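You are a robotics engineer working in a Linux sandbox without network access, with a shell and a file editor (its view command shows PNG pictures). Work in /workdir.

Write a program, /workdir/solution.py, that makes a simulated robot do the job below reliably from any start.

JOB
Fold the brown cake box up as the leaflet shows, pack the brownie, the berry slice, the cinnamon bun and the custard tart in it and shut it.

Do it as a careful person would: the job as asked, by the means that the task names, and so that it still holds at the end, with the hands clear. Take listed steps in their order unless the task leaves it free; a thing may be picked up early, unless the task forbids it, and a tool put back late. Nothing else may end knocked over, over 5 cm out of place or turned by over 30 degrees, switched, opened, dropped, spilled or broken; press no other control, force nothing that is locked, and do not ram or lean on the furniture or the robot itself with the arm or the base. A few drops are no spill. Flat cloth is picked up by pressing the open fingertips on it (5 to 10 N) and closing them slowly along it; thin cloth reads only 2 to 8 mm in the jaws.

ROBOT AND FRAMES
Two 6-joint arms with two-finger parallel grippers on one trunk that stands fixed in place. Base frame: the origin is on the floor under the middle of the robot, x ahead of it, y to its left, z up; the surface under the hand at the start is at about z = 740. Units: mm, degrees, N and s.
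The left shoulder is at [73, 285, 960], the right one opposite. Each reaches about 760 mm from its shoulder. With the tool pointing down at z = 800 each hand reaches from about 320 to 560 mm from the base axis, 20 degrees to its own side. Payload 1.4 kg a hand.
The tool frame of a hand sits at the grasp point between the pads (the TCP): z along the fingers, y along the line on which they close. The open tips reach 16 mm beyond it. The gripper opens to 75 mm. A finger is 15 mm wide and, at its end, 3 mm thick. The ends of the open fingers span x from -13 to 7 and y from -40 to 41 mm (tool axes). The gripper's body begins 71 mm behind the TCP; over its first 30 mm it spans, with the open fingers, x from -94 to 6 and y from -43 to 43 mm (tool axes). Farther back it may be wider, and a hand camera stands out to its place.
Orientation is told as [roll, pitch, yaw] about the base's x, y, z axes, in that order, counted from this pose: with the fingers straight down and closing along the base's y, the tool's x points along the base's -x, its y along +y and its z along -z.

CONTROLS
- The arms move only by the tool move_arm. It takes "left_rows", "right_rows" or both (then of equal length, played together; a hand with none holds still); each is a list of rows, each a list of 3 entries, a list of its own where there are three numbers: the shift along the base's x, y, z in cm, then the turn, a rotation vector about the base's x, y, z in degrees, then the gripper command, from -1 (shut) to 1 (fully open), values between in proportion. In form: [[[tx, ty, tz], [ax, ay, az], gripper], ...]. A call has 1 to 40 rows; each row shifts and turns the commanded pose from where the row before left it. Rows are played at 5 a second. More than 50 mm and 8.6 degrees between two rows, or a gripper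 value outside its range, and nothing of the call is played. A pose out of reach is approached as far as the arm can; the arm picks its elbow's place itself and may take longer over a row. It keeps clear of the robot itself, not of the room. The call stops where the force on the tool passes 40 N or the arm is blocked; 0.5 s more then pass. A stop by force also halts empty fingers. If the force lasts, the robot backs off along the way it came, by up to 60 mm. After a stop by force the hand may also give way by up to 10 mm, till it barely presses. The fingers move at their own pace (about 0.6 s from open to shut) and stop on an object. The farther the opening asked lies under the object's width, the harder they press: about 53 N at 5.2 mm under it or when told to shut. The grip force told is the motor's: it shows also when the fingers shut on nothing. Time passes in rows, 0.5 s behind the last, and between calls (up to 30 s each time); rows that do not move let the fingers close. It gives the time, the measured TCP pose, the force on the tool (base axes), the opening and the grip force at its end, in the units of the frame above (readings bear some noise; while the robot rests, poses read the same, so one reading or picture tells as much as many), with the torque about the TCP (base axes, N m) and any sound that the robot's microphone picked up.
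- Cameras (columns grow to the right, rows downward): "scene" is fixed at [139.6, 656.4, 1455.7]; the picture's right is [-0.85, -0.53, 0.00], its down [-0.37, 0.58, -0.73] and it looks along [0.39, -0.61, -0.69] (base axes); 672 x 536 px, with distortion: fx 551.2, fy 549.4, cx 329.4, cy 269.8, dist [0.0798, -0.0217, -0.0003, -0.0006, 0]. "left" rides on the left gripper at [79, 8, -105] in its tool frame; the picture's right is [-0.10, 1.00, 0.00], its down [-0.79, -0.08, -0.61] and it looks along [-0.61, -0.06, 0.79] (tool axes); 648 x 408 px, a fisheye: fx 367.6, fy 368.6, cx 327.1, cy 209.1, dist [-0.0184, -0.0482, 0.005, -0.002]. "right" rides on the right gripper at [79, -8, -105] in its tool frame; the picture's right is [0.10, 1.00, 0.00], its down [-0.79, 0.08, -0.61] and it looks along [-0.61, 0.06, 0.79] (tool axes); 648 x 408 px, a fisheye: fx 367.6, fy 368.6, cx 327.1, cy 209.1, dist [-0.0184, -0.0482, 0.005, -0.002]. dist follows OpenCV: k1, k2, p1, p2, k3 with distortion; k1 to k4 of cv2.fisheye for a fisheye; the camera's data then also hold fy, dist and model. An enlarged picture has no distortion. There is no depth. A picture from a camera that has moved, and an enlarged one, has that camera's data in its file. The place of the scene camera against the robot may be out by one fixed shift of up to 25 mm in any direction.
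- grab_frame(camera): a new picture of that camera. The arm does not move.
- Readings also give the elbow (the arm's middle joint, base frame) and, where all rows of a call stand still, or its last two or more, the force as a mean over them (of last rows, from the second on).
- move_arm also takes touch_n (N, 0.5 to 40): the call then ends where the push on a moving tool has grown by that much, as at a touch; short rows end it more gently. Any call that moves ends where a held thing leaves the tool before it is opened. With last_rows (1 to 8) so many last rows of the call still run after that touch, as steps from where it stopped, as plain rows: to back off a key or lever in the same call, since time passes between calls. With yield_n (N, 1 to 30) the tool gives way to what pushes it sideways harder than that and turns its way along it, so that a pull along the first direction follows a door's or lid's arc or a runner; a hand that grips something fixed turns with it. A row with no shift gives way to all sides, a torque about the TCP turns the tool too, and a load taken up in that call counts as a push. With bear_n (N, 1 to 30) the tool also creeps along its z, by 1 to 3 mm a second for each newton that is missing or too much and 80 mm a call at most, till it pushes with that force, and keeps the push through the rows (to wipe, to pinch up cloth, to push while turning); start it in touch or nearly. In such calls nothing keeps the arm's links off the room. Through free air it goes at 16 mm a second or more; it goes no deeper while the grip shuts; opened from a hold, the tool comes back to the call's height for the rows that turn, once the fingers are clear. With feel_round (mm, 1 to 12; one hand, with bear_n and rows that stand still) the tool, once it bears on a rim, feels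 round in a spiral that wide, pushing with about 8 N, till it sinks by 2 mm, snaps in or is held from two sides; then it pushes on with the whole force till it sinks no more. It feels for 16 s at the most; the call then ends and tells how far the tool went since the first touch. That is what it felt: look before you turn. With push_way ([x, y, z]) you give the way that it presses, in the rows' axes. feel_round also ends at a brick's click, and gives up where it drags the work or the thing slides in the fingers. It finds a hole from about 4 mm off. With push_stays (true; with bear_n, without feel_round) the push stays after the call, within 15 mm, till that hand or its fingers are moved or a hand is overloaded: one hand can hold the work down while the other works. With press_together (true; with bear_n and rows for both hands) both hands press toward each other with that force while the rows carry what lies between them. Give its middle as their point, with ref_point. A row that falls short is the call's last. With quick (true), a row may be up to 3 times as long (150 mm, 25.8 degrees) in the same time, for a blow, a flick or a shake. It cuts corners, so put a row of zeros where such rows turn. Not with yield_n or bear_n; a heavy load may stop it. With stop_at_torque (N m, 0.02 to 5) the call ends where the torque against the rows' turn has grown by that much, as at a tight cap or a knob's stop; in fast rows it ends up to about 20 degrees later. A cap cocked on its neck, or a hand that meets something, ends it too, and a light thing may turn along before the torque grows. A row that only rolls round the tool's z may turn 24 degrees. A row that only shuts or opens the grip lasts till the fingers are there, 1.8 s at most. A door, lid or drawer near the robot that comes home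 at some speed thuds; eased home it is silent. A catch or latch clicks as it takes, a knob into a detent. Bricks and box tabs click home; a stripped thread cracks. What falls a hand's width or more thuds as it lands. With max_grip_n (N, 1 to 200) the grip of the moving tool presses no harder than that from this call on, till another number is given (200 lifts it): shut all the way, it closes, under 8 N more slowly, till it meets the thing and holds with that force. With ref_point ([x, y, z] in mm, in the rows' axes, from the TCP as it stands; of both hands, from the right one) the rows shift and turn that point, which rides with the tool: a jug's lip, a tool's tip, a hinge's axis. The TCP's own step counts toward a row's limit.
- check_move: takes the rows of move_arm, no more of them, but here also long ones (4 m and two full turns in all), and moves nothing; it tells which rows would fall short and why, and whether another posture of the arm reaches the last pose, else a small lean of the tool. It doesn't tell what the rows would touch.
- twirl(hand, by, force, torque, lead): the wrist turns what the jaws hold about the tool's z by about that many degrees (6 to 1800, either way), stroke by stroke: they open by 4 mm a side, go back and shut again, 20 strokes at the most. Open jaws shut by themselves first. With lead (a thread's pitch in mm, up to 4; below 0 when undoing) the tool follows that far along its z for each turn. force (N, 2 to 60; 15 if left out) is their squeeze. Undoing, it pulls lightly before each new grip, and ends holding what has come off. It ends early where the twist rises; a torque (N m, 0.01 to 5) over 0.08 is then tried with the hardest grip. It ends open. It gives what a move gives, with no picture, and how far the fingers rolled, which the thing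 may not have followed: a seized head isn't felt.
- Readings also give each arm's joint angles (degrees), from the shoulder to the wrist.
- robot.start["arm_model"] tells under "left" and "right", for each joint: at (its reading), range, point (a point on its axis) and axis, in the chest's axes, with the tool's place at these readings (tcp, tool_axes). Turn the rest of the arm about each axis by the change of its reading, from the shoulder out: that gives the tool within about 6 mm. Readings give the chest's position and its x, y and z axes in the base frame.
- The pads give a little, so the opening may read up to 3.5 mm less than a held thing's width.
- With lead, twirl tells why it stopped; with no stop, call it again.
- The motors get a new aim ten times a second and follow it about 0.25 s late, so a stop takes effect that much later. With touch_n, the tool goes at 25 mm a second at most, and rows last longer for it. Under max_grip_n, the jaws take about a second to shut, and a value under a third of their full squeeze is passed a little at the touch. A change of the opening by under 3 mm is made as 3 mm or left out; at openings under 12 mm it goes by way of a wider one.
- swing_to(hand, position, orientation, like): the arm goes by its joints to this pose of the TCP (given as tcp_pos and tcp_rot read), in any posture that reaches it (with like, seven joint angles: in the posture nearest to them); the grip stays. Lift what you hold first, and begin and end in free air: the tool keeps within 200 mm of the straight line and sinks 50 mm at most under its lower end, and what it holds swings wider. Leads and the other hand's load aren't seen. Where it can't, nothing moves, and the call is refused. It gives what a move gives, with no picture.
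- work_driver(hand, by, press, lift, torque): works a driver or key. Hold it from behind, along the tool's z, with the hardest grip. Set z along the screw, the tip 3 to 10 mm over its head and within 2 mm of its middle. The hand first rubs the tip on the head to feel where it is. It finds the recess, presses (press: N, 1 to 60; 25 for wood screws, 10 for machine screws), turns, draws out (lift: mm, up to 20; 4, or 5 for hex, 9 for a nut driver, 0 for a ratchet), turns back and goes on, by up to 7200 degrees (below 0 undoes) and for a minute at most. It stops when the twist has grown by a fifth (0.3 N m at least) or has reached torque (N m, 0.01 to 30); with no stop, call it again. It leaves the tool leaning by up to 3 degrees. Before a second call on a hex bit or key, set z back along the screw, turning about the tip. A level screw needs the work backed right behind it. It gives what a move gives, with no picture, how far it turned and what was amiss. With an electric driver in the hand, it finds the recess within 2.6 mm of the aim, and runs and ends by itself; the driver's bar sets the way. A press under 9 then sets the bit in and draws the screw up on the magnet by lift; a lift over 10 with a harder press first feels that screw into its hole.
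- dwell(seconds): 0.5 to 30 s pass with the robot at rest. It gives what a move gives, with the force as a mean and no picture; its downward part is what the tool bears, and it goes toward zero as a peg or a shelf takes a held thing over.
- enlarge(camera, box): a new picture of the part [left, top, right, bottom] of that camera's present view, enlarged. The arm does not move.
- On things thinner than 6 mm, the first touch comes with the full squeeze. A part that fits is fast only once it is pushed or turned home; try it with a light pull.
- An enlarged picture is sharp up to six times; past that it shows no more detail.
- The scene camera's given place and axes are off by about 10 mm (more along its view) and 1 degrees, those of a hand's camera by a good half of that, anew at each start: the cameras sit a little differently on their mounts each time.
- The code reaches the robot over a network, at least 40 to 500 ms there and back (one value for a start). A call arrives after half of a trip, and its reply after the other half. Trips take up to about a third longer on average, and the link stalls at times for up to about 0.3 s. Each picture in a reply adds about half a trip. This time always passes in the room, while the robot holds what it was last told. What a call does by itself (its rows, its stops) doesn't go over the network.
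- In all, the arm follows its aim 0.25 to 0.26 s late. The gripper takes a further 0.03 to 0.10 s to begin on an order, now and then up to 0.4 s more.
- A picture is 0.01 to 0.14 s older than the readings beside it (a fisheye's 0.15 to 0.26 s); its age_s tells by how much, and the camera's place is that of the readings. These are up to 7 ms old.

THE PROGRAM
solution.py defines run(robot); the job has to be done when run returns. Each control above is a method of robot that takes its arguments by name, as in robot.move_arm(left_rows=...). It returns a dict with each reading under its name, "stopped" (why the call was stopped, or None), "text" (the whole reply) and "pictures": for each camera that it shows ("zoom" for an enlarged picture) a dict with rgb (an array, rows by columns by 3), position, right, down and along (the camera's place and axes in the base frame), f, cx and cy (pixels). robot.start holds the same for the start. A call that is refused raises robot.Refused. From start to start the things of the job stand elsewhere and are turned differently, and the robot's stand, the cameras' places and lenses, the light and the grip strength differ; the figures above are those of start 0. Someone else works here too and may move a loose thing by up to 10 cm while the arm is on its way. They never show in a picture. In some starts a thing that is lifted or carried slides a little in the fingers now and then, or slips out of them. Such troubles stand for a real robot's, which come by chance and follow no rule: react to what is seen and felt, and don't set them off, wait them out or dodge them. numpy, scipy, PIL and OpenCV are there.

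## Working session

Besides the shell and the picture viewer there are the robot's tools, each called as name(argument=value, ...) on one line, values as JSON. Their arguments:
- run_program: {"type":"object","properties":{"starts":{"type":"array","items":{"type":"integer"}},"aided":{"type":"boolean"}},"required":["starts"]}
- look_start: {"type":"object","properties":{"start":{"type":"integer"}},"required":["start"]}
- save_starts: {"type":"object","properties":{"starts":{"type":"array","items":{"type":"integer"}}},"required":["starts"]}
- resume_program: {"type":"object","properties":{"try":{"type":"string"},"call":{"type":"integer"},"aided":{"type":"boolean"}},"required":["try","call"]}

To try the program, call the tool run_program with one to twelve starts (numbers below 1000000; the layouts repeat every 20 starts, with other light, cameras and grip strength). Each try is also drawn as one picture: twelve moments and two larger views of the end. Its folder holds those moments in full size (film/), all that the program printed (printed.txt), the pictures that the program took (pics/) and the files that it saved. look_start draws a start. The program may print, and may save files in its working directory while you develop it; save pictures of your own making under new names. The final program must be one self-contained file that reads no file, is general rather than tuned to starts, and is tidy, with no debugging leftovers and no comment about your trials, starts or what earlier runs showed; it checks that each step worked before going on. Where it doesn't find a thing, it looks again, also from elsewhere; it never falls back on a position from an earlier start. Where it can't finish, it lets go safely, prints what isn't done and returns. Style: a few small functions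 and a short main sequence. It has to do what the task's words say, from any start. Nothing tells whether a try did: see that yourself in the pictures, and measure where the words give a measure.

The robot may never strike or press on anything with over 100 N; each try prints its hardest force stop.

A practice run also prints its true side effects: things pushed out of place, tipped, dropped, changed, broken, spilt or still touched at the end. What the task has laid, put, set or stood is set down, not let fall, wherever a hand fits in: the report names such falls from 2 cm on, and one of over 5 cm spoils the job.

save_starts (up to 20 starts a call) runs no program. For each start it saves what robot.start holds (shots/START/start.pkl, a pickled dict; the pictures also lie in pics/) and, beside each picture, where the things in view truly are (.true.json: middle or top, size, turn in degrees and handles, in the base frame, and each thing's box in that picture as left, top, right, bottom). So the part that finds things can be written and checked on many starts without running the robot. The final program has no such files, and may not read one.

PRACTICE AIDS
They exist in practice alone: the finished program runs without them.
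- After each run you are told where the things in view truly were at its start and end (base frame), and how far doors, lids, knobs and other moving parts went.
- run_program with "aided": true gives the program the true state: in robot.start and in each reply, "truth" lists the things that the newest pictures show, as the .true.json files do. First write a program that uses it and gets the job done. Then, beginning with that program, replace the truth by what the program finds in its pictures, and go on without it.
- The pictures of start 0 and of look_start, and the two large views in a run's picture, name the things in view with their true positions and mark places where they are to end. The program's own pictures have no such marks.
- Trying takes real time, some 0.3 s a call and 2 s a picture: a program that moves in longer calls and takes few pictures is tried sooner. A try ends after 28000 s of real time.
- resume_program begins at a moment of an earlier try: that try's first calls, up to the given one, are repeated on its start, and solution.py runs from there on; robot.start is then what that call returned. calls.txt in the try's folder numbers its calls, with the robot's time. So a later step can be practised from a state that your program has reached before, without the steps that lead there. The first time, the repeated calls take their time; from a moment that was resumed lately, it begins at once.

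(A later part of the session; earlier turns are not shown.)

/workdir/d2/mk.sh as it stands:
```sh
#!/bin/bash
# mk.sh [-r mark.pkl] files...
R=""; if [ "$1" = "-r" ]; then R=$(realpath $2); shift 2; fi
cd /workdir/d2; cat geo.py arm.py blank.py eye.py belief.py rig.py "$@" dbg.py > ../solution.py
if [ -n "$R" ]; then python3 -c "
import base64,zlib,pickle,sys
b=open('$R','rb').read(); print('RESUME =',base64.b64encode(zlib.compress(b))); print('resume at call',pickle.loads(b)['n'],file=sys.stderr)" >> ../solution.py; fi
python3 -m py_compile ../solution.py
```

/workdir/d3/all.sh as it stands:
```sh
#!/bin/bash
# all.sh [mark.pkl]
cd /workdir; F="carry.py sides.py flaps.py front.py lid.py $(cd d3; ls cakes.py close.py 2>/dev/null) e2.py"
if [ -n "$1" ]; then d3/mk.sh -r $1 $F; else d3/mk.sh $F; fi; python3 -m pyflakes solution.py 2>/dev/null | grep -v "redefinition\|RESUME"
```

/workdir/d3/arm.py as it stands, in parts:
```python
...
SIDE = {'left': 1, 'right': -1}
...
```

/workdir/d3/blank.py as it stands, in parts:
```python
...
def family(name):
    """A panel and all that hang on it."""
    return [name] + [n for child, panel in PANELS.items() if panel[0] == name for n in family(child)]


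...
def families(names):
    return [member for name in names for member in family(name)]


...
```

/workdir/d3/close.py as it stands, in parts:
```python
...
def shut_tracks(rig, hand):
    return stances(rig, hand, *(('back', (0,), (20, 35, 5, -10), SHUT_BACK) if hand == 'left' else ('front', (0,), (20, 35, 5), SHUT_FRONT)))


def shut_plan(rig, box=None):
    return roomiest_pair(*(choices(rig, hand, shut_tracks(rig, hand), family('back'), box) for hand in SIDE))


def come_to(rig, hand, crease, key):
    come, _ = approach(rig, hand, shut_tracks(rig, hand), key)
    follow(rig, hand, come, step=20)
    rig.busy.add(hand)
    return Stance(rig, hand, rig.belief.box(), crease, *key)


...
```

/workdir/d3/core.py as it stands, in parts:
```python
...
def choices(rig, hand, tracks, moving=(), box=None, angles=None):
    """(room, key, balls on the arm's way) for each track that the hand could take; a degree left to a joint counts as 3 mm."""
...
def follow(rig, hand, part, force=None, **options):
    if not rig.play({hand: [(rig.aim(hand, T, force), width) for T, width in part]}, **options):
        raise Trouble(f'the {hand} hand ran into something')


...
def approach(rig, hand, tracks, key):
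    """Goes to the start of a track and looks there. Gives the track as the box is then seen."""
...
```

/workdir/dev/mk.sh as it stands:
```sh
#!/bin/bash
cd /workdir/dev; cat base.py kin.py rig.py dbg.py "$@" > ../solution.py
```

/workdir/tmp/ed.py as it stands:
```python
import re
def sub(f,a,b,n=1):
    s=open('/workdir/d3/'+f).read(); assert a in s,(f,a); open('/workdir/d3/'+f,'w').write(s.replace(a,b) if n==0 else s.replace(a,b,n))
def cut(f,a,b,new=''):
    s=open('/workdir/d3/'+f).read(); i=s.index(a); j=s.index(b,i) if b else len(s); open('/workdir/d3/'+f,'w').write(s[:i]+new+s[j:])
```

```bash
cd /workdir; cat d3/belief.py d3/cakes.py d3/mk.sh
```

```text
# ---------------------------------------------------------------- what is known

CREASES = [name for name in PANELS if name != 'floor' and name[0] != 'tab']
SLACK = np.array([1.3, 1.3, 1.3, 0.3, 0.3, 0.3])
TABLE = 740.0


class Belief:
    """One Gaussian over the errors of the arms, the box's place and its crease angles."""

    def __init__(self):
        spreads = {'box': [150, 150, 4, 0.2, 0.2, 30], **{name: [0.05] for name in CREASES}}
        for hand in SIDE:
            spreads[hand], spreads[hand, 'slack'] = [1, 1, 1, 2, 2, 2, 5, 5, 3], SLACK
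        ends = np.cumsum([len(s) for s in spreads.values()])
        self.at = {name: np.arange(end - len(s), end) for (name, s), end in zip(spreads.items(), ends)}
        self.mean, self.cov = np.zeros(ends[-1]), np.diag(np.concatenate(list(spreads.values()))**2)
        self.mean[self.at['box'][:3]] = 380, 120, TABLE

    def box(self, m=None):
        return twist((self.mean if m is None else m)[self.at['box']])

    def angles(self, m=None):
        return {name: (self.mean if m is None else m)[self.at[name][0]] for name in CREASES}

    def spread(self, name):
        return np.sqrt(np.diag(self.cov)[self.at[name]])

    def unsure(self):
        return [name for name in CREASES if self.spread(name)[0] > 5]

    def error(self, hand, q):
        """The matrix that gives, from the mean, how far the tool truly lies from its reading at these joint angles."""
        T, points, axes = chain(hand, q)
        A = np.zeros((6, len(self.mean)))
        shift = np.vstack([np.radians(np.cross(axes, T[:3, 3] - points)), np.eye(3)])
        A[:, self.at[hand]] = np.hstack([shift @ T[:3, :3], np.vstack([axes, np.zeros((3, 3))]) @ T[:3, :3]]).T
        A[:, self.at[hand, 'slack']] = np.eye(6)
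        return A

    def loosen(self, name, spread, keep=1.0):
        i = self.at[name]
        self.mean[i] *= keep
        self.cov[i] *= keep
        self.cov[:, i] *= keep
        self.cov[i, i] += np.square(spread)

    def expect(self, crease, angle, spread):
        self.loosen(crease, spread, keep=0)
        self.mean[self.at[crease]] = angle

    def places(self, m, camera):
        T = inv(camera(m)) @ self.box(m)
        return {name: T @ place for name, place in folded(self.angles(m)).items()}

    def fit(self, pic, camera, start, reaches, skip=()):
        """Fits the box's edges to a picture; camera(mean) is its pose. Gives mean, covariance, and the edges matched and sought."""
        x, H = start - self.mean, inv(self.cov)
        for reach in reaches:
            i, goal, n, sought = find_edges(pic, self.places(self.mean + x, camera), reach, skip)

            def residuals(x):
                return ((project(pic, edge_points(self.places(self.mean + x, camera), i)[0]) - goal) * n).sum(1)

            if len(i) < 10:
                return self.mean, self.cov, i[:0], sought
            x, H = solve(residuals, x, inv(self.cov), rounds=1, soft=max(reach / 5, 0.7))
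        return self.mean + x, inv(H), i[np.abs(residuals(x)) < 1.2], sought

    def search(self, pic, camera, span):
        """The mean with the box shifted and turned to where its outline best parts brown from not brown."""
        places, view = self.places(self.mean, camera), inv(camera(self.mean))
        P, ways = edge_points(places, slice(None, None, 9))
        P = np.vstack([P + s * unit(np.cross(ways, P)) for s in (-11, 11)])
        card = np.isfinite(cast(places, unit(P))[0])
        P, weight = apply(inv(places['floor']), P), np.where(card, 1 / card.sum(), -0.7 / (~card).sum())
        tint = pic['brown'] / (pic['grey'] + 10)
        score = np.where(pic['clear'], np.where((tint > 0.25) & (tint < 0.9), 1, -1), 0).astype(np.float32)
        score = np.pad(cv2.GaussianBlur(score, (0, 0), 3), 1)
        shifts = np.stack(np.meshgrid(*[np.arange(-span, span + 1, 10.0)] * 2, [0]), -1).reshape(-1, 3)
        best = (-np.inf, None)
        for turn in range(-48, 49, 4):
            m = self.mean.copy()
            m[self.at['box'][5]] += turn
            fits = sample(score, project(pic, apply(view, apply(self.box(m), P) + shifts[:, None])) + 1) @ weight
            m[self.at['box'][:3]] += shifts[fits.argmax()]
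            best = max(best, (fits.max(), m), key=lambda b: b[0])
        return best[1]

    def scan(self, pic, camera, mean, creases, middles, reaches):
        """The mean with these creases at the angles, so far about those middles, that best explain what is brown and how it is shaded."""
        at = [self.at[crease][0] for crease in creases]
        counts = np.minimum(2 * (reaches // 5) + 3, 2 * (350**(1 / len(at)) // 2) + 1)
        tried = np.array(list(product(*[np.linspace(-r, r, int(n)) for r, n in zip(reaches, counts)]))) + middles
        means = np.tile(mean, (len(tried), 1))
        means[:, at] = tried
        options, moving = [self.places(m, camera) for m in means], owned_by(families(creases))
        uv = np.vstack([project(pic, edge_points(places, moving)[0][::3]) for places in options])
        swept = cv2.fillConvexPoly(np.zeros(pic['grey'].shape, np.uint8), cv2.convexHull(uv.astype(np.int32)), 1)
        rows, cols = np.nonzero(grown(swept, 4) & pic['clear'])
        if len(rows) < 200:
            return mean
        rows, cols = np.random.default_rng(0).permutation(np.c_[rows, cols])[:2500].T
        sight, light = rays(pic, np.c_[cols, rows]), np.log(pic['grey'][rows, cols] + 10)
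        brown = pic['brown'][rows, cols] > 0.25 * (pic['grey'][rows, cols] + 10)
        costs = 2 * ((tried - self.mean[at])**2 / self.cov[at, at]).sum(1)
        for i, places in enumerate(options):
            far, face = cast(places, sight)
            card = np.isfinite(far)
            shades = [light[card & brown & (face == f)] for f in np.unique(face[card & brown])]
            costs[i] += (card != brown).sum() + sum(np.minimum(np.abs(s - np.median(s)), 0.4).sum() * 2 for s in shades)
        return means[costs.argmin()]

    def update(self, pic, camera, span):
        """Takes in a picture, in which the box may lie that far from where it is expected. False if the box is not found."""
        self.loosen('box', np.array([1, 1, 0, 0, 0, 0.2]) * span)
        unsure, start = self.unsure(), self.search(pic, camera, span) if span else self.mean
        mean, cov, matched, sought = self.fit(pic, camera, start, (40, 25, 12, 6, 3) if self.spread('box')[0] > 5 else (20, 12, 6, 3), families(unsure))
        if unsure:
            before = {crease: (self.angles()[crease], self.spread(crease)[0]) for crease in unsure}
            for wall in dict.fromkeys(map(wall_of, unsure)):
                group = [crease for crease in unsure if wall_of(crease) == wall]
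                middles, spreads = np.transpose([before[crease] for crease in group])
                mean = self.scan(pic, camera, mean, group, middles, 2 * spreads)
                for crease in group * (len(group) > 2):
                    mean = self.scan(pic, camera, mean, [crease], self.angles(mean)[crease], np.array([before[crease][1]]))
            for crease in unsure:
                self.expect(crease, self.angles(mean)[crease], 5)
            mean, cov, matched, sought = self.fit(pic, camera, mean, (12, 7, 4, 3))
        self.mean, self.cov = mean, cov
        for crease in unsure:
            edges = owned_by([member for member in family(crease) if member == crease or member not in unsure])
            if edges[matched].sum() < max(7, 0.45 * edges[sought].sum()):
                self.expect(crease, *before[crease])
        known = ~owned_by(families(self.unsure()))
        self.score = known[matched].sum(), known[sought].sum()  # DEBUG
        return known[matched].sum() > max(25, 0.5 * known[sought].sum())


# ---------------------------------------------------------------- the cakes

CAKES = {'brownie': (52, 52), 'berry slice': (58, 46), 'cinnamon bun': (54,), 'custard tart': (54,)}
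TINTS = np.array([(-2.1, 2.6), (-3.2, 1.1), (-0.1, 4.6), (2.8, 6), (0, 0), (0, 2.4)])  # hue and strength: the cakes, grey, card
SLOTS = np.array([(-35, 36), (35, 36), (-35, -32), (35, -32)])
LEANS = (25, 30, 20, 35, 40, 44, 10, 0)
FOOT, CARRIED, GENTLY = TABLE + 7, TABLE + 63, 3


def find_cakes(view):
    """For each cake in a picture the frame under it, with x along its longer side, and the line of sight to it."""
    colours = np.log(top_view([view], GRID + 24 * Z))
    green, blue = (colours[..., 0] - colours[..., i] for i in (1, 2))
    tints = np.nan_to_num(np.dstack([(0.36 * blue - green) / 0.07, blue / 0.2]))
    labels = np.linalg.norm(tints[:, :, None] - TINTS, axis=3).argmin(2)
    pastry, cakes = np.isin(labels, (2, 3)), {}
    yellow = cv2.blur((labels == 3).astype(float), (13, 13)) > 0.15
    for name, mask, where in zip(CAKES, (labels == 0, labels == 1, pastry, pastry), (1, 1, ~yellow, yellow)):
        share = cv2.blur(mask.astype(float), (13, 13)) * where
        off = np.linalg.norm(GRID - GRID[np.unravel_index(share.argmax(), share.shape)], axis=2)
        if share.max() > 0.65 and np.isfinite(blue[off < 28]).all():
            top = off < 38 if mask is pastry else (off < 50) & (colours[..., 0] > np.median(colours[off < 15, 0]) - 0.45)
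            frame, half = frame_round(GRID[patches(grown(grown(top & mask, 1), -2))[0]])
            if np.abs(np.sort(2 * half + 9) - sorted(CAKES[name])).max() < 13:
                frame = at_height(frame, FOOT) @ pose(R=rot(Z, 90 * (half[1] > half[0])))
                cakes[name] = frame, unit((above(frame, 20) - view[1])[:3, 3])
    noted_cakes([view], labels, {k: c[0] for k, c in cakes.items()})  # DEBUG
    return cakes


def overlook_tracks(middle, box, angles):
    """Looks down past the fingertips at a point of the table."""
    out = unit([middle[0] - 60, middle[1] + 300, 0])
    for tilt, far, turn in product((0, 12, 24), (350, 300), (-90, 90, -60, 60, -30, 30, 0)):
        way = unit(np.tan(np.radians(tilt)) * out - Z)
        eye = tool_pose([*middle, TABLE + 25] - far * way, way, rot(Z, turn) @ -out)
        yield (tilt, far, turn), [[(eye @ pose(TIP, rot(Y, 26)) @ pose([-79, 0, 105]), 75)]]


def seek_cakes(rig):
    """Looks into the box and at the slate, and then round about, till it has seen all four cakes."""
    box, slate, found, rig.cakes = rig.belief.box()[:2, 3], rig.slate[:2, 3], [], {}
    for middle in (box, slate, (box + slate) / 2, box - [40, 30], *(slate + way for way in ([0, -110], [110, 0], [-110, 0], [0, 110])), box + [60, -120]):
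        tracks = partial(overlook_tracks, middle)
        room, key, _ = roomiest(choices(rig, 'right', tracks), other_arm(rig, 'right'))
        if room > 6:
            go_to(rig, 'right', tracks, key)
            rig.look('right', spans=(0, 130) if middle is box else (0,))
            found += find_cakes(rig.view).items()
            rig.cakes = {name: frame for name, (frame, sight) in sorted(found, key=lambda cake: -cake[1][1][2]) if sight[2] < -0.7}
        if len(rig.cakes) == len(CAKES) and (middle is not box or not loose_cakes(rig)):
            rig.food = cake_solids(rig, CAKES)
            return
    raise Trouble('a cake is not found')


def cake_solids(rig, names):
    return [block([-27, -27, 0], [27, 27, 27], rig.cakes[name]) for name in names]


def slot_offsets(rig, name):
    """How far a cake lies from each of the four places in the box."""
    return np.abs(apply(inv(rig.belief.box()), rig.cakes[name][:3, 3])[:2] - SLOTS).max(1)


def loose_cakes(rig):
    return [name for name in CAKES if slot_offsets(rig, name).min() > 13]


def cake_grasp(lean):
    return back(tool_pose(16 * Z, rot(Y, -lean) @ -Z, -X), -8)


def slot_frame(box, slot):
    return box @ pose([*slot, CARD + 2], rot(Z, 90))


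def at_height(T, z):
    return above(T, z - T[2, 3])


def put_tracks(slot, leans, box, angles):
    for lean in leans:
        put = slot_frame(box, slot)
        yield lean, [[(T @ cake_grasp(lean), 0) for T in (at_height(put, CARRIED), put)]]


def packing_room(rig, box):
    return min(room_for(rig, 'right', [partial(put_tracks, slot, (25, 30) if slot[1] > 0 else (40,))], (), box) for slot in SLOTS)


def pack_tracks(name, cake, slot, box, angles):
    """Takes a cake, carries it level and low, and sets it down at that place in the box."""
    size, put = CAKES[name], slot_frame(box, slot)
    for lean, turn in product(LEANS, (0, 180, 90, 270) if len(size) > 1 else range(0, 360, 30)):
        take, grasp = cake @ pose(R=rot(Z, turn)), cake_grasp(lean)
        way = [(T @ grasp, 0) for T in between(at_height(take, CARRIED), at_height(put, CARRIED), 9)]
        yield (lean, turn), ([(above(back(take @ grasp, 60), 25), 75), (above(take, 35) @ grasp, 75), (take @ grasp, 75)], way, [(put @ grasp, 0)])


def reach_cake(rig, name, tracks, key):
    """Comes to a cake, with a last look on the way or, where glare hides it, from above. Gives the rest of the track."""
    cake = rig.cakes[name]
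    go_to(rig, 'right', partial(tracks, cake), key)
    pic, camera = rig.picture('right')
    seen, sight = find_cakes((pic, camera(rig.belief.mean))).get(name, (None, Z))
    if seen is None:
        seek_cakes(rig)
        go_to(rig, 'right', partial(tracks, cake), key)
        seen = rig.cakes[name]
    shift = (seen - cake)[:3, 3]
    print('  %s off' % name, shift[:2] @ (cake[:3, :3] @ rot(Z, key[1]))[:2, :2], key, 'above' * (sight is Z))  # DEBUG
    shift = (shift - shift @ sight * sight) * [1, 1, 0]
    if np.linalg.norm(shift) > 12:
        raise Trouble(f'the {name} is not where it was')
    come, *rest = dict(tracks(pose(shift) @ cake, rig.belief.box(), rig.belief.angles()))[key]
    follow(rig, 'right', come[1:2], step=15)
    rig.settle('right', come[1][0], 1.2)
    follow(rig, 'right', come[2:], step=8)
    rig.settle('right', come[2][0], 1.5)
    return rest


def pack_cake(rig):
    """Packs the loose cake that is easiest to bring to the next free place."""
    loose, plans = loose_cakes(rig), []
    for name in [name for name in loose if slot_offsets(rig, name).min() < 45] or loose:
        free = np.all([slot_offsets(rig, other) > 54 for other in CAKES if other != name], axis=0)
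        rig.food = cake_solids(rig, set(loose) - {name})
        for slot in SLOTS[free][:1]:
            room, key, _ = roomiest(choices(rig, 'right', partial(pack_tracks, name, rig.cakes[name], slot)), other_arm(rig, 'right'), 15)
            plans.append((room, name, key, slot))
    name, key, slot = needs_room(max(plans, key=lambda plan: plan[0], default=[-np.inf]))
    way, down = reach_cake(rig, name, lambda cake, *state: pack_tracks(name, cake, slot, *state), key)
    rig.grip('right', 0, max_grip_n=GENTLY, wait=14)
    tell(rig, 'right', 'grip')  # DEBUG
    for part, pace in ((way[:1], 10), (way[1:], 25), (down, 8)):
        if rig.width('right') < 30:
            raise Trouble(f'the {name} is not in the hand')
        if part is down:
            rig.settle('right', way[-1][0], 1.2)
        follow(rig, 'right', part, step=pace, turn=5)
    rig.settle('right', down[0][0], 1.5)
    tell(rig, 'right', 'put')  # DEBUG
    opening = rig.width('right') + 13
    rig.grip('right', opening, wait=5)
    follow(rig, 'right', [(way[-1][0], opening)], step=10)


def pack_cakes(rig):
    shift_box(rig, (370, 80, -25), partial(packing_room, rig))
    for _ in range(12):
        try:
            seek_cakes(rig)
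            if not loose_cakes(rig):
                in_box(); print('    seen:', *[apply(inv(rig.belief.box()), c[:3, 3])[:2].round() for c in rig.cakes.values()])  # DEBUG
                return
            pack_cake(rig)
        except Trouble as trouble:
            print(f'Another try to pack a cake: {trouble}.')
            withdraw(rig, 'right')
    raise Trouble('could not pack the cakes')
#!/bin/bash
# mk.sh [-r mark.pkl] files...
R=""; if [ "$1" = "-r" ]; then R=$(realpath $2); shift 2; fi
cd /workdir/d3; cat geo.py arm.py blank.py eye.py belief.py rig.py core.py survey.py "$@" dbg.py > ../solution.py
if [ -n "$R" ]; then python3 -c "
import base64,zlib,pickle,sys
b=open('$R','rb').read(); print('RESUME =',base64.b64encode(zlib.compress(b))); print('resume at call',pickle.loads(b)['n'],file=sys.stderr)" >> ../solution.py; fi
python3 -m py_compile ../solution.py
```

```bash
cd /workdir; python3 - <<'E'
exec(open('tmp/ed.py').read())
sub('close.py', "choices(rig, hand, shut_tracks(rig, hand), family('back'), box) for hand in SIDE", "choices(rig, hand, shut_tracks(rig, hand), families(('back', 'front')), box) for hand in SIDE")
E
d3/all.sh runs/079_start25/mark_g.pkl; cat d3/arm.py d3/eye.py
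```

```text
# ---------------------------------------------------------------- the arms

SIDE = {'left': 1, 'right': -1}
OTHER = {'left': 'right', 'right': 'left'}
LOW, HIGH = np.array([-148, -88, 2, -88, 2, -118.0]), np.array([173, 118, 175, 88, 178, 118.0])
STIFFNESS = np.array([4000, 6000, 6000, 350, 330, 200.0])  # N mm a degree
UPPER, FORE, CRANK, WRIST = 264.0, 245.0, 60.0, 74.0
TCP = np.array([44.0, 0, 166.3])


def chain(hand, q):
    """The tool's pose, and a point and the axis of each joint."""
    s, q = SIDE[hand], np.radians(q)
    e = np.array([np.cos(q[0]), -s * np.sin(q[0]), 0])
    n, foot = np.array([-e[1], e[0], 0]), np.array([60.0, 300.0 * s, 960.0])
    upper, fore, crank, d, up = (np.sin(a) * e + np.cos(a) * Z for a in (q[1], q[1] + q[2], q[1] + q[2] - np.pi / 2, q[1:4].sum(), q[1:4].sum() - np.pi / 2))
    shoulder = foot + 20 * e
    elbow = shoulder + UPPER * upper
    wrist = elbow + FORE * fore + CRANK * crank
    centre, b = wrist + WRIST * d, s * (q[4] - np.pi / 2)
    z = np.cos(b) * d + np.sin(b) * n
    y0 = np.cos(b) * n - np.sin(b) * d
    y, x = np.cos(q[5]) * y0 - s * np.sin(q[5]) * up, -np.cos(q[5]) * up - s * np.sin(q[5]) * y0
    R = np.column_stack([x, y, z])
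    return pose(centre + R @ TCP, R), np.array([foot, shoulder, elbow, wrist, centre, centre]), np.array([-s * Z, n, n, n, s * up, -s * z])


def fk(hand, q):
    return chain(hand, q)[0]


def ik(hand, T):
    """The joint angles for a pose of the tool; NaN where it is out of reach."""
    s, R = SIDE[hand], T[:3, :3]
    w = T[:3, 3] - R @ TCP - [60, 300 * s, 960]
    turn = np.arctan2(w[1], w[0])
    e, n = np.array([np.cos(turn), np.sin(turn), 0]), np.array([-np.sin(turn), np.cos(turn), 0])
    pitch, b = np.arctan2(-R[2, 2], R[:, 2] @ e), np.arcsin(np.clip(R[:, 2] @ n, -1, 1))
    pitch += 2 * np.pi * (pitch < -2)
    d, up = np.cos(pitch) * e - np.sin(pitch) * Z, np.sin(pitch) * e + np.cos(pitch) * Z
    r, h = (w - WRIST * d) @ e - 20, w[2] - WRIST * d[2]
    far, fore = np.hypot(r, h), np.hypot(FORE, CRANK)
    if not 30 < far < UPPER + fore - 1:
        return np.full(6, np.nan)
    a1 = np.arctan2(h, r) + np.arccos((UPPER**2 + far**2 - fore**2) / (2 * UPPER * far))
    a2 = np.arctan2(h - UPPER * np.sin(a1), r - UPPER * np.cos(a1)) - np.arctan2(CRANK, FORE)
    roll = np.arctan2(R[:, 1] @ up, R[:, 1] @ (np.cos(b) * n - np.sin(b) * d))
    return np.degrees([-s * turn, np.pi / 2 - a1, a1 - a2, pitch + a2, np.pi / 2 + s * b, -s * roll])


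def torques(hand, q, force, at):
    """Joint torques (N mm) for a force at a point of the tool."""
    T, points, axes = chain(hand, q)
    return np.cross(axes, apply(T, at) - points) @ force


def hand_balls(hand, width):
    """Balls (x, y, z, radius) that cover the gripper, in the tool's frame."""
    finger = np.array([[0, 1.5, 12, 5], [-6, 2.5, 0, 9], [-8, 4, -18, 12], [-6, 9, -40, 14], [-30, 7, -38, 13], [-8, 11, -60, 16], [-38, 10, -60, 15], [-70, 8, -64, 14]])
    half = np.vstack([finger + [0, width / 2, 0, 0], [[x, 28, -88, 24] for x in (-12, -45, -78)]])
    middle = [[-44, 0, z, 33] for z in (-115, -145, -170)] + [[-88, 0, -115, 22], [79, 8 * SIDE[hand], -108, 22], [45, 0, -125, 12], [12, 0, -135, 12]]
    return np.vstack([half, half * [1, -1, 1, 1], middle])


def balls(hand, q, width):
    """Balls that cover the gripper and the arm, in the base frame."""
    T, (_, shoulder, elbow, wrist, centre, _), axes = chain(hand, q)
    b, up = hand_balls(hand, width), SIDE[hand] * axes[4]
    b[:, :3] = apply(T, b[:, :3])
    links = [centre + 45 * up, (centre + wrist) / 2 + 25 * up, *np.linspace(wrist, elbow, 6), *np.linspace(elbow, shoulder, 5)[1:4]]
    return np.vstack([b, np.c_[links, [36, 34, 40] + [42] * 8]])


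def gap(a, b):
    return (np.linalg.norm(a[:, None, :3] - b[None, :, :3], axis=2) - a[:, None, 3] - b[None, :, 3]).min()


def block(low, high, T=np.eye(4)):
    """A block as a solid: nine bounding planes."""
    return np.vstack([np.c_[np.eye(3), np.negative(high)], np.c_[-np.eye(3), low]])[np.arange(9) % 6] @ inv(T)


BODY = [block([-100, -440, 780], [160, 440, 838]), block([0, 245, 838], [115, 355, 1000]), block([0, -355, 838], [115, -245, 1000])]
CHEST = np.array([[x, y, 825, 22] for x in range(0, 151, 25) for y in range(-425, 426, 25)])


def clearance(b, solids):
    """The least distance between balls and solids."""
    return ((np.reshape(solids, (-1, 9, 4)) @ np.c_[b[:, :3], np.ones(len(b))].T).max(1) - b[:, 3]).min(initial=999)


def margin(q):
    """Degrees to the nearest end of a joint's range."""
    return np.nan_to_num(np.minimum(q - LOW, HIGH - q).min(), nan=-99)


# ---------------------------------------------------------------- seeing

FINGER = [np.array([[6, 22.3, -46], [6.3, 17.8, -36], [5.3, 7.75, -9], [6.4, 2.8, 14]]), np.array([[6.5, 2, 15.3], [6.5, 0.8, 15.3]]),
          np.array([[4.5, 0, 16], [-5, 0, 16], [-18, 0.1, 2], [-37.3, 1.3, -20]])]


def prepare(pic):
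    """Adds a picture's brightness and its brownness."""
    rgb = cv2.GaussianBlur(pic['rgb'].astype(np.float32), (0, 0), 0.8)
    pic['grey'], pic['brown'] = rgb.mean(2), rgb[..., 0] - rgb[..., 2]
    return pic


def finger_outline(width):
    parts = [along(line, step) for line, step in zip(FINGER, (3, 0.3, 2.5))]
    P, ways = np.vstack([p[0] for p in parts]) + [0, width / 2, 0], np.vstack([p[1] for p in parts])
    return np.vstack([P, P * [1, -1, 1]]), np.vstack([-ways, ways * [1, -1, 1]])


def solve(residuals, x, information, rounds=2, soft=1.0):
    """Robust Gauss-Newton steps on residuals(x), with x expected near zero; gives x and its information."""
    for _ in range(rounds):
        r = residuals(x)
        J = np.column_stack([(residuals(x + d) - r) * 100 for d in np.eye(len(x)) / 100])
        step = np.zeros(len(x))
        for _ in range(6):
            w = 1 / (1 + ((r + J @ step) / soft)**2)
            H = J.T * w @ J * GRAIN / soft**2 + information
            step = -np.linalg.solve(H, J.T @ (w * r) * GRAIN / soft**2 + information @ x)
        x = x + step
    return x, H


GRAIN = 0.3


def camera_in_hand(pic, mount, width):
    """Where the camera truly sits in the tool's frame, from the fingers' outline."""
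    P, ways = finger_outline(width)

    def seen(x):
        T = inv(mount @ twist(x))
        return image_normals(pic, apply(T, P), ways @ T[:3, :3].T)

    n = seen(np.zeros(6))[1]
    shifts = np.stack(np.meshgrid(*[np.arange(-21, 22, 1.5)] * 3), -1).reshape(-1, 3)
    uv, light = project(pic, apply(inv(mount), P[::2]) - shifts[:, None]), np.log(cv2.GaussianBlur(pic['grey'], (0, 0), 1.5) + 10)
    contrast = np.clip(sample(light, uv + 3 * n[::2]) - sample(light, uv - 3 * n[::2]), -0.5, 0.5).sum(1)
    x = np.r_[shifts[contrast.argmax()], 0, 0, 0]
    for reach in (6, 4, 3):
        (uv, n), s = seen(x), np.arange(-reach - 1, reach + 2.0)
        profile = sample(pic['grey'], uv[:, None] + s[:, None] * n[:, None])
        offset, height = best_step(profile[:, 2:] - profile[:, :-2], s[1:-1])
        goal, good = uv + offset[:, None] * n, height > 8
        x, _ = solve(lambda x: ((seen(x)[0] - goal) * n).sum(1)[good], x, np.diag(1 / np.array([8, 8, 8, 0.4, 0.4, 0.4])**2), soft=reach / 10)
    return mount @ twist(x)


def hide_robot(pic, mount, width, body):
    """Marks what the camera's own gripper and the rest of the robot, balls in the camera's axes, leave clear of a picture."""
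    covered = np.ones(pic['grey'].shape, np.uint8)
    cv2.circle(covered, (round(pic['cx']), round(pic['cy'])), round(0.94 * pic['f']), 0, -1)
    for *middle, radius in body:
        if middle[2] > radius:
            cv2.circle(covered, project(pic, np.array(middle)).astype(int).tolist(), int(pic['f'] * radius / np.linalg.norm(middle)), 1, -1)
    finger = np.vstack([FINGER[0], FINGER[2], [[-80, 0, -68], [7, 0, -72], [7, 25, -72], [7, 25, -58]]]) + [0, width / 2, 0]
    palm = np.array([[x, y, z] for x, z in ((9, -66), (9, -100), (-90, -70)) for y in np.linspace(-45, 45, 7)])
    for part in (finger, finger * [1, -1, 1], palm):
        cv2.fillConvexPoly(covered, cv2.convexHull(project(pic, apply(inv(mount), part)).astype(np.int32)), 1)
    pic['clear'] = ~grown(covered, 3)


def find_edges(pic, places, reach, skip):
    """Looks across each of the box's expected edges for the real one: index, pixel found, normal; and those sought."""
    i, uv, n, outline = visible_edges(pic, places)
    use = (outline | (reach <= 7)) & ~owned_by(skip)[i]
    i, uv, n, outline = i[use], uv[use], n[use], outline[use]
    if not len(i):
        return i, uv, n, i
    s = np.arange(-reach - 3, reach + 4.0)
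    at = uv[:, None] + s[:, None] * n[:, None]
    grey, brown = (sum(sample(pic[k], at + d * n[:, None, ::-1] * [1, -1]) for d in (-1.5, 0, 1.5)) / 3 for k in ('grey', 'brown'))
    tint, before, after = brown / (grey + 10), slice(0, -6), slice(6, None)
    drop = (brown[:, 2:-4] - brown[:, 4:-2]) * (tint[:, before] > 0.25) * (tint[:, after] < 0.25) * (grey[:, after] > 0.5 * grey[:, before])
    change = np.abs(grey[:, 2:-4] - grey[:, 4:-2]) * (tint[:, before] > 0.25) * (tint[:, after] > 0.25)
    offset, height = best_step(np.where(outline[:, None], drop, change), s[3:-3])
    goal = uv + offset[:, None] * n
    good = (height > 5) & (sample(pic['clear'].astype(np.float32), goal)[:] > 0.9)
    return i[good], goal[good], n[good], iresume at call 593
```

resume_program(try="runs/079_start25", call=593, aided=true)

```text
start 25: the program ran to its end; ended at 1522 s after 5 calls; force stops 0; side effects: none; picture: runs/080_start25/film.png
truly, at the start (base frame, mm): brown cake box middle [423.0, 241.0, 741.0], turned 2.0 degrees; brownie middle [516.0, -66.0, 759.0], turned -34.0 degrees; brown cake box inside top [423.0, 242.0, 743.0], turned 2.0 degrees; berry slice middle [587.0, -119.0, 759.0], turned -40.0 degrees; cinnamon bun middle [459.0, -141.0, 761.0], turned -17.0 degrees; custard tart middle [531.0, -193.0, 759.0], turned -37.0 degrees; brown cake box left front ear middle [315.0, 120.0, 741.0], turned to -0.0 degrees (shut 90.0, open 0.0); brown cake box left side middle [311.0, 237.0, 741.0], turned to 0.0 degrees (shut 90.0, open 0.0); brown cake box front wall middle [426.0, 123.0, 741.0], turned to -0.0 degrees (shut 90.0, open 0.0); brown cake box wall top middle [427.0, 94.0, 741.0], turned to -0.0 degrees (shut 90.0,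 open 0.0); brown cake box inner wall middle [428.0, 66.0, 741.0], turned to 0.0 degrees (shut 90.0, open 0.0); brown cake box left back ear middle [308.0, 354.0, 741.0], turned to 0.0 degrees (shut 90.0, open 0.0); brown cake box right front ear middle [538.0, 126.0, 741.0], turned to -0.0 degrees (shut 90.0, open 0.0); brown cake box right side middle [535.0, 244.0, 741.0], turned to 0.0 degrees (shut 90.0, open 0.0); brown cake box back wall middle [420.0, 358.0, 741.0], turned to -0.0 degrees (shut 90.0, open 0.0); brown cake box right back ear middle [532.0, 360.0, 741.0], turned to 0.0 degrees (shut 90.0, open 0.0)
truly, at the end (base frame, mm): brown cake box middle [417.0, 93.0, 741.0], turned -25.0 degrees; brownie middle [465.0, 113.0, 754.0], turned 65.0 degrees; berry slice middle [370.0, 77.0, 754.0], turned -25.0 degrees; cinnamon bun middle [400.0, 141.0, 756.0], turned 45.0 degrees; brown cake box front wall middle [378.0, 10.0, 767.0], turned to 89.5 degrees (shut 90.0, open 0.0); brown cake box wall top middle [380.0, 13.0, 793.0], turned to 85.5 degrees (shut 90.0, open 0.0); brown cake box inner wall middle [381.0, 16.0, 768.0], turned to 93.7 degrees (shut 90.0, open 0.0); brown cake box lid middle [495.0, 257.0, 832.0], turned to 46.0 degrees (shut 90.0, open 0.0); brown cake box left lid wing middle [416.0, 277.0, 844.0], turned to 97.0 degrees (shut 90.0, open 0.0); brown cake box lid flap middle [507.0, 284.0, 926.0], turned to 59.8 degrees (shut 90.0, open 0.0); brown cake box right lid wing middle [560.0, 209.0, 844.0], turned to 97.5 degrees (shut 90.0, open 0.0); brown cake box left side middle [339.0, 129.0, 767.0], turned to 91.0 degrees (shut 90.0, open 0.0); brown cake box right side middle [496.0, 56.0, 767.0], turned to 89.1 degrees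 (shut 90.0, open 0.0); brown cake box back wall middle [467.0, 198.0, 748.0], turned to 15.8 degrees (shut 90.0, open 0.0); brown cake box left back ear middle [402.0, 196.0, 766.0], turned to 92.2 degrees (shut 90.0, open 0.0); brown cake box right back ear middle [509.0, 149.0, 767.0], turned to 85.8 degrees (shut 90.0, open 0.0)
truly, parts that move: brown cake box left front ear turns from 90 (shut) to 0 (open) degrees: -0 at the start, -0 to 89.9 on the way, 89.6 at the end; brown cake box left side turns from 90 (shut) to 0 (open) degrees: 0 at the start, 0 to 91.1 on the way, 91 at the end; brown cake box front wall turns from 90 (shut) to 0 (open) degrees: -0 at the start, -0 to 90.5 on the way, 89.5 at the end; brown cake box wall top turns from 90 (shut) to 0 (open) degrees: -0 at the start, -0 to 86.2 on the way, 85.5 at the end; brown cake box inner wall turns from 90 (shut) to 0 (open) degrees: 0 at the start, 0 to 94.5 on the way, 93.7 at the end; brown cake box left back ear turns from 90 (shut) to 0 (open) degrees: 0 at the start, 0 to 92.3 on the way, 92.2 at the end; brown cake box right front ear turns from 90 (shut) to 0 (open) degrees: -0 at the start, -0 to -0 on the way, -0 at the end; brown cake box right side turns from 90 (shut) to 0 (open) degrees: 0 at the start, 0 to 89.1 on the way, 89.1 at the end
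== mark g call 593 1510s T[417 93 741 -25.0 rim=86 inner=94 front=90 side+=89 side-=91 ear++=86 ear-+=92 wing+=98 back=16 wing-=97 ear--=90 tuck=60 lid=46 ear+-=90]
  room 23 (0, 1, 35) (0, -1, 20)
CRASH ValueError('too many values to unpack (expected 2)') [('shut_box', 1761), ('until', 1042), ('shut_lid', 1742), ('come_to', 1692)] T[417 93 741 -25.0 ]
```

```bash
cd /workdir; python3 - <<'E'
exec(open('tmp/ed.py').read())
sub('close.py', "come, _ = approach(rig, hand, shut_tracks(rig, hand), key)\n    follow(rig, hand, come, step=20)", "follow(rig, hand, approach(rig, hand, shut_tracks(rig, hand), key)[0], step=20)")
E
d3/all.sh runs/079_start25/mark_g.pkl
```

```text
resume at call 593
```

resume_program(try="runs/079_start25", call=593, aided=true)

```text
start 25: the program ran to its end; ended at 2039 s after 180 calls; force stops 0; side effects: none; picture: runs/081_start25/film.png
truly, at the start (base frame, mm): brown cake box middle [423.0, 241.0, 741.0], turned 2.0 degrees; brownie middle [516.0, -66.0, 759.0], turned -34.0 degrees; brown cake box inside top [423.0, 242.0, 743.0], turned 2.0 degrees; berry slice middle [587.0, -119.0, 759.0], turned -40.0 degrees; cinnamon bun middle [459.0, -141.0, 761.0], turned -17.0 degrees; custard tart middle [531.0, -193.0, 759.0], turned -37.0 degrees; brown cake box left front ear middle [315.0, 120.0, 741.0], turned to -0.0 degrees (shut 90.0, open 0.0); brown cake box left side middle [311.0, 237.0, 741.0], turned to 0.0 degrees (shut 90.0, open 0.0); brown cake box front wall middle [426.0, 123.0, 741.0], turned to -0.0 degrees (shut 90.0, open 0.0); brown cake box wall top middle [427.0, 94.0, 741.0], turned to -0.0 degrees (shut 90.0, open 0.0); brown cake box inner wall middle [428.0, 66.0, 741.0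], turned to 0.0 degrees (shut 90.0, open 0.0); brown cake box left back ear middle [308.0, 354.0, 741.0], turned to 0.0 degrees (shut 90.0, open 0.0); brown cake box right front ear middle [538.0, 126.0, 741.0], turned to -0.0 degrees (shut 90.0, open 0.0); brown cake box right side middle [535.0, 244.0, 741.0], turned to 0.0 degrees (shut 90.0, open 0.0); brown cake box back wall middle [420.0, 358.0, 741.0], turned to -0.0 degrees (shut 90.0, open 0.0); brown cake box right back ear middle [532.0, 360.0, 741.0], turned to 0.0 degrees (shut 90.0, open 0.0)
truly, at the end (base frame, mm): brown cake box middle [396.0, 181.0, 741.0], turned 15.0 degrees; brownie middle [422.0, 220.0, 754.0], turned 104.0 degrees; brown cake box inside top [395.0, 183.0, 743.0], turned 15.0 degrees; berry slice middle [371.0, 119.0, 754.0], turned 15.0 degrees; cinnamon bun middle [350.0, 201.0, 756.0], turned 85.0 degrees; custard tart middle [445.0, 144.0, 754.0], turned 140.0 degrees; brown cake box left lid wing middle [299.0, 231.0, 860.0], turned to 93.5 degrees (shut 90.0, open 0.0); brown cake box lid flap middle [385.0, 221.0, 943.0], turned to 75.0 degrees (shut 90.0, open 0.0); brown cake box lid middle [372.0, 270.0, 864.0], turned to 56.8 degrees (shut 90.0, open 0.0); brown cake box left back ear middle [318.0, 252.0, 767.0], turned to 89.5 degrees (shut 90.0, open 0.0); brown cake box right lid wing middle [456.0, 272.0, 860.0], turned to 92.0 degrees (shut 90.0, open 0.0); brown cake box back wall middle [369.0, 285.0, 762.0], turned to 53.4 degrees (shut 90.0, open 0.0); brown cake box left side middle [312.0, 159.0, 767.0], turned to 90.8 degrees (shut 90.0, open 0.0); brown cake box right back ear middle [429.0, 283.0, 767.0], turned to 86.8 degrees (shut 90.0, open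 0.0); brown cake box wall top middle [418.0, 96.0, 793.0], turned to 85.2 degrees (shut 90.0, open 0.0); brown cake box right side middle [480.0, 203.0, 767.0], turned to 89.2 degrees (shut 90.0, open 0.0)
truly, parts that move: brown cake box left front ear turns from 90 (shut) to 0 (open) degrees: -0 at the start, -0 to 90 on the way, 89.6 at the end; brown cake box left side turns from 90 (shut) to 0 (open) degrees: 0 at the start, 0 to 91 on the way, 90.8 at the end; brown cake box front wall turns from 90 (shut) to 0 (open) degrees: -0 at the start, -0 to 90.5 on the way, 89.5 at the end; brown cake box wall top turns from 90 (shut) to 0 (open) degrees: -0 at the start, -0 to 85.7 on the way, 85.2 at the end; brown cake box inner wall turns from 90 (shut) to 0 (open) degrees: 0 at the start, 0 to 94.8 on the way, 94 at the end; brown cake box left back ear turns from 90 (shut) to 0 (open) degrees: 0 at the start, 0 to 93.3 on the way, 89.5 at the end; brown cake box right front ear turns from 90 (shut) to 0 (open) degrees: -0 at the start, -0 to -0 on the way, -0 at the end; brown cake box right side turns from 90 (shut) to 0 (open) degrees: 0 at the start, 0 to 89.3 on the way, 89.2 at the end
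9/74/71
     inner=98/94 back=89/89 lid=75/75 
    | L1,41 -1 R-14,84 -5: 86/79/94 | L0,41 -6 R-29,80 -8: 86/77/130 | L1,41 -5 R-30,73 -8: 86/78/127 | L1,41 -6 R-31,67 -6: 86/78/126 | L3,42 0 R9,65 1: 86/77/74 | L60,119 0 R-27,62 0: 84/67/90 | L60,119 0 R-27,53 -3: 85/70/89
     inner=98/94 back=53/54 lid=58/58 
  room 11 (40, 0, -1)
  place room 11 [390. 130.  13.]
  room 27 (0, 1, 20) (0, -1, 35)
    | L84,28 0 R2,33 -1: 53/56/74 | L-4,39 -4 R3,32 -2: 90/57/74 | L-6,39 -3 R4,32 -4: 90/74/74 TILT1 | L0,40 0 R3,32 0: 87/76/74
     back=87/86 lid=77/77 tuck=73/74 
    | L0,41 -1 R-15,83 -2: 86/77/101 | L1,41 -7 R-31,79 -11: 86/77/126 | L4,40 -7 R-33,71 -11: 86/80/123 | L4,40 -7 R-31,63 -10: 86/82/121 | L5,39 -1 R8,63 0: 86/79/74 | L57,118 0 R-28,44 -1: 86/75/78 | L57,118 0 R-32,22 -1: 86/81/73
  v091 left 43/125 B[396 134 739.9 8.7 front=89 rim=82 inner=98 back=75 lid=78 tuck=72 side-=90 ear--=90 ear-+=92 wing-=95 side+=89 ear+-=90 ear++=86 wing+=98] T[391 173 741 8.0 ear++=89 ear-+=90 wing+=94 back=52 wing-=95 tuck=69 lid=57]
     back=52/52 lid=57/57 
    | L82,31 1 R2,31 -1: 53/56/69 | L-3,39 -6 R5,30 -5: 90/57/69 | L-5,40 -4 R5,30 -3: 90/74/69 | L1,41 0 R4,30 -2: 89/74/69
     back=89/89 lid=74/74 tuck=68/69 
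    | L0,41 -1 R-14,83 -4: 86/79/94 | L0,42 -6 R-28,82 -8: 86/77/129 | L0,41 -5 R-27,72 -9: 86/80/125 | L1,41 -6 R-25,63 -9: 86/82/121 | L2,41 0 R8,62 1: 86/77/75 | L58,119 0 R-26,53 0: 85/73/85 | L58,119 0 R-26,52 -2: 85/73/85
     back=82/82 lid=61/60 tuck=73/75 wing+=98/92 
    | L82,32 1 R3,30 -1: 53/57/75 | L-5,39 -5 R6,29 -4: 90/57/75 | L-6,39 -4 R6,29 -5: 90/75/75 | L0,40 0 R5,29 -1: 89/75/75
     back=88/88 lid=75/75 wing+=98/92 
    | L0,41 -2 R-12,83 -2: 86/79/89 | L-1,41 -7 R-27,79 -8: 86/78/127 | L1,40 -5 R-28,70 -9: 86/80/124 | L2,40 -7 R-26,62 -9: 86/82/121 | L3,40 -1 R11,61 0: 86/78/75 | L57,118 0 R-29,23 0: 56/57/75 | L57,118 0 R-32,8 -2: 56/57/75
     back=54/54 lid=57/57 wing+=98/92 
    | L82,30 1 R1,31 -1: 53/56/75 | L-2,38 -6 R3,30 -5: 90/57/75 | L-4,40 -4 R3,30 -4: 90/75/75 TILT1 | L1,40 0 R2,30 -1: 88/75/75
     back=88/88 lid=75/75 wing+=98/92 
    | L0,41 -2 R-14,83 -5: 86/80/100 | L1,41 -7 R-30,80 -10: 86/78/125 | L4,40 -7 R-31,71 -10: 86/80/122 | L5,40 -7 R-29,62 -10: 87/83/119 | L5,40 -1 R10,63 0: 86/79/75 | L60,119 0 R-30,25 0: 56/57/75 | L60,119 0 R-30,2 -1: 56/57/75
     back=54/53 lid=57/57 wing+=98/92 
CRASH Trouble('could not shut the lid') [('shut_box', 1760), ('until', 1049)] T[396 181 741 15.0 wing+=92 tuck=75]
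```

```bash
cd /workdir; head -20 runs/081_start25/printed.txt; ls runs/081_start25 runs/081_start25/film; cat d3/shut.py; cat tmp/t2.py
```

```text
== mark g call 593 1510s T[417 93 741 -25.0 rim=86 inner=94 front=90 side+=89 side-=91 ear++=86 ear-+=92 wing+=98 back=16 wing-=97 ear--=90 tuck=60 lid=46 ear+-=90]
  room 23 (0, 1, 35) (0, -1, 20)
    | L85,30 2 R1,30 -1: 40/53/60 | L-4,39 -5 R2,29 -4: 90/57/60 | L-5,38 -4 R3,28 -4: 90/74/60 | L2,40 1 R3,28 -2: 86/77/60
     front=89/90 rim=82/86 inner=98/94 back=87/86 lid=77/77 tuck=57/60 side-=90/91 ear--=90/90 ear-+=92/91 wing-=95/97 side+=89/89 ear+-=90/90 ear++=86/89 wing+=98/98 
    | L2,40 -3 R-14,83 -6: 86/80/83 | L2,40 -5 R-28,80 -7: 86/78/123 | L1,40 -6 R-32,73 -6: 86/78/128 | L1,40 -6 R-32,68 -3: 86/78/127 | L4,41 0 R8,63 1: 86/77/71 | L60,118 0 R-32,24 0: 48/66/77 | L60,118 0 R-34,1 -1: 42/73/105
     inner=98/94 back=47/47 lid=57/57 tuck=69/71 
    | L84,33 2 R2,32 -1: 51/55/71 | L-2,38 -7 R3,30 -4: 90/57/71 | L-3,39 -6 R4,29 -5: 90/75/71 | L3,41 0 R3,30 -1: 89/74/71
     inner=98/94 back=89/89 lid=75/75 
    | L1,41 -1 R-14,84 -5: 86/79/94 | L0,41 -6 R-29,80 -8: 86/77/130 | L1,41 -5 R-30,73 -8: 86/78/127 | L1,41 -6 R-31,67 -6: 86/78/126 | L3,42 0 R9,65 1: 86/77/74 | L60,119 0 R-27,62 0: 84/67/90 | L60,119 0 R-27,53 -3: 85/70/89
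     inner=98/94 back=53/54 lid=58/58 
  room 11 (40, 0, -1)
  place room 11 [390. 130.  13.]
  room 27 (0, 1, 20) (0, -1, 35)
    | L84,28 0 R2,33 -1: 53/56/74 | L-4,39 -4 R3,32 -2: 90/57/74 | L-6,39 -3 R4,32 -4: 90/74/74 TILT1 | L0,40 0 R3,32 0: 87/76/74
     back=87/86 lid=77/77 tuck=73/74 
    | L0,41 -1 R-15,83 -2: 86/77/101 | L1,41 -7 R-31,79 -11: 86/77/126 | L4,40 -7 R-33,71 -11: 86/80/123 | L4,40 -7 R-31,63 -10: 86/82/121 | L5,39 -1 R8,63 0: 86/79/74 | L57,118 0 R-28,44 -1: 86/75/78 | L57,118 0 R-32,22 -1: 86/81/73
  v091 left 43/125 B[396 134 739.9 8.7 front=89 rim=82 inner=98 back=75 lid=78 tuck=72 side-=90 ear--=90 ear-+=92 wing-=95 side+=89 ear+-=90 ear++=86 wing+=98] T[391 173 741 8.0 ear++=89 ear-+=90 wing+=94 back=52 wing-=95 tuck=69 lid=57]
     back=52/52 lid=57/57 
    | L82,31 1 R2,31 -1: 53/56/69 | L-3,39 -6 R5,30 -5: 90/57/69 | L-5,40 -4 R5,30 -3: 90/74/69 | L1,41 0 R4,30 -2: 89/74/69
     back=89/89 lid=74/74 tuck=68/69 
runs/081_start25:
calls.txt
film
film.png
log.pkl
mark_g.pkl
pics
printed.txt
solution.py
v001_right.jpg
v004_left.jpg
v013_right.jpg
v027_left.jpg
v030_right.jpg
v033_left.jpg
v042_right.jpg
v056_left.jpg
v059_right.jpg
v065_right.jpg
v068_left.jpg
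v077_right.jpg
v091_left.jpg
v092_left.jpg
v095_right.jpg
v098_left.jpg
v107_right.jpg
v121_left.jpg
v124_right.jpg
v127_left.jpg
v137_right.jpg
v151_left.jpg
v154_right.jpg
v157_left.jpg
v166_right.jpg
v180_left.jpg

runs/081_start25/film:
00_1510s.png
01_1590s.png
02_1590s.png
03_1675s.png
04_1675s.png
05_1768s.png
06_1768s.png
07_1863s.png
08_1863s.png
09_1963s.png
10_1963s.png
11_2039s.png


SHUT_LEFT = [[(150, 70, 0, -55, 1), (100, 10, 0, -55, 1)], [(40, 8, 0, -55, 1), (3, 44, 0, -55, 1), (3, 44, 75, -55, 1), (-6, 42, 75, -26, 1)]]
SHUT_RIGHT = [[(45, 95, 0, -30), (25, 30, 0, -50)], [(3, 25, 0, -50), (45, 95, 0, -30), (-20, 72, 0, -20), (-30, 56, 0, -10)]]


def see(rig, h, what=''):
    rig.picture('scene'); take(rig.last); print(what, h.tip(1), 'w%.0f' % h.width(), h.push(), tstr())


def lower_lid(rig, usual):
    belief = rig.belief
    left, right = stances(rig, 'left', 'back', (0,), (20, 35, 5, -10), SHUT_LEFT), stances(rig, 'right', 'front', (0,), (20, 35, 5), SHUT_RIGHT)
    hold_front(rig, best_place(rig, usual, lambda box: min(roomiest(rig, hand, t, family('back'), box, arm=balls(OTHER[hand], PARK[OTHER[hand]], 0))[0] for hand, t in (('left', left), ('right', right)))))
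    let_go(rig, 'right')
    key, (come, _) = approach(rig, 'right', right, PANELS, scan={'back': range(0, 50, 8), 'lid': range(25, 70, 7)})
    follow(rig, 'right', come, step=20)
    rig.busy.add('right')
    r = Stance(rig, 'right', belief.box(), 'front', *key)
    key, (come, _) = approach(rig, 'left', left, family('back'))
    h = Stance(rig, 'left', belief.box(), 'back', *key)
    print(bstr(belief))
    follow(rig, 'left', come, step=20)
    r.go(r.stop(3, 25, 0, -50, force=(-2, 0)))
    a = belief.angles()['back']
    h.go(*[h.stop(*behind(b, r_, -55), 1, -f * np.array([np.sin(np.radians(b)), -np.cos(np.radians(b))])) for b, r_, f in ((a - 4, 65, 0), (a - 4, 46, 0), (40, 42, 2), (60, 42, 3))], step=8); see(rig, h)
    h.go(h.stop(14, 42, 0, -55, 1, (-4, 1)), h.stop(-2, 44, 0, -55, 1, (-6, 0)), step=6); see(rig, h)
    h.go(*[h.stop(-2, 44, w, -55, 1, (-6, 0)) for w in (13, 20, 27)], step=8); see(rig, h)
    h.go(*[h.stop(-2, 44, w, -55, 1, (-6, 0)) for w in (35, 45, 55, 65, 75)], step=8); see(rig, h)
    h.go(h.stop(-2, 42, 75, -26, 1, (-6, 0)), step=8, turn=3); see(rig, h)
    h.go(h.stop(3, 42, 75, -26, 1), step=4)
    r.go(r.stop(30, 30, 0, -50), r.stop(60, 70, 0, -40), r.stop(45, 130, 0, -25), step=15); see(rig, h)
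    belief.expect('back', 87, 3); belief.loosen('tuck', 3)
    print(rig.look('right', shifted=6, scan={'lid': range(55, 90, 4), 'tuck': range(35, 80, 8)}), bstr(belief), tstr())
    rig.keys = [(s.c, s.lean) for s in (r, h)]


def tuck_in(rig):
    belief = rig.belief
    r, h = Stance(rig, 'right', belief.box(), 'front', 0, *rig.keys[0]), Stance(rig, 'left', belief.box(), 'back', 0, *rig.keys[1])
    r.go(r.stop(30, 92, 0, -35), r.stop(0, 88, 0, -35), step=10)
    for x, z, f in ((-15, 82, 3), (-28, 80, 6), (-30, 72, 6), (-28, 64, 6)):
        rig.play({'right': [r.stop(x, z, 0, -35, force=(-f, 0))], 'left': [h.stop(3, 42, 75, -26, 1, (-f, 0))]}, step=5); see(rig, r); fine('back', 'lid', 'tuck')
    rig.play({'right': [r.stop(10, 64, 0, -35)], 'left': [h.stop(3, 42, 75, -26, 1)]}, step=5); see(rig, r); fine('back', 'lid', 'tuck')
    h.go(h.stop(25, 70, 75, -25, 1), h.stop(60, 120, 75, -25, 1), step=10)
    r.go(r.stop(15, 110, 0, -20), r.stop(-30, 110, 0, 0), r.stop(-30, 90, 0, 0), step=12); see(rig, r); fine('back', 'lid', 'tuck')
    for _ in range(2):
        rig.play({'right': [(rig.command['right'], 0)]}, wait=15, bear_n=10, push_way=[0, 0, -1]); rig.command['right'] = rig.reading('right'); see(rig, r); fine('back', 'lid', 'tuck')
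    r.go(r.stop(-25, 65, 0, -10), r.stop(-10, 130, 0, -10), step=5); see(rig, r)
    rig.busy.clear(); park(rig, 'left'); park(rig, 'right'); rig.robot.dwell(seconds=10); see(rig, r); fine(*CREASES)
import os; os.environ['MODS']='geo arm blank eye belief rig core survey'
exec(open('/workdir/tmp/rp.py').read().split("if __name__")[0])
b=Belief(); t0,t1=map(float,sys.argv[2:4]); names=sys.argv[4].split(',')
for k,e in enumerate(log(sys.argv[1])):
    if 'pic' in e: b.mean=e['mean']; continue
    r=e['r']
    if 'cakes' in e or not t0<=r['clock']<=t1: continue
    out=[]
    for hand in SIDE:
        q=np.delete(np.array(r[hand+'_joint angles'],float),2); T=inv(b.box())@tool_of(r,hand)@twist(b.error(hand,q)@b.mean); w=r[hand+'_width']
        out+=[apply(T,[0,SIDE[hand]*w/2,16]).round().astype(int),'w%.0f'%w,'F',(-np.array(r[hand+'_ft_force'])@b.box()[:3,:3]).round().astype(int),'|']
    tr={t['name'].replace('brown cake box','').strip():t for t in r.get('truth') or []}
    print(k,'%.0f'%r['clock'],*out,[round(tr[n]['now']) if n in tr else None for n in names],tr.get('',{}).get('centre'),tr.get('',{}).get('yaw'),tr.get('',{}).get('tilt'))
```

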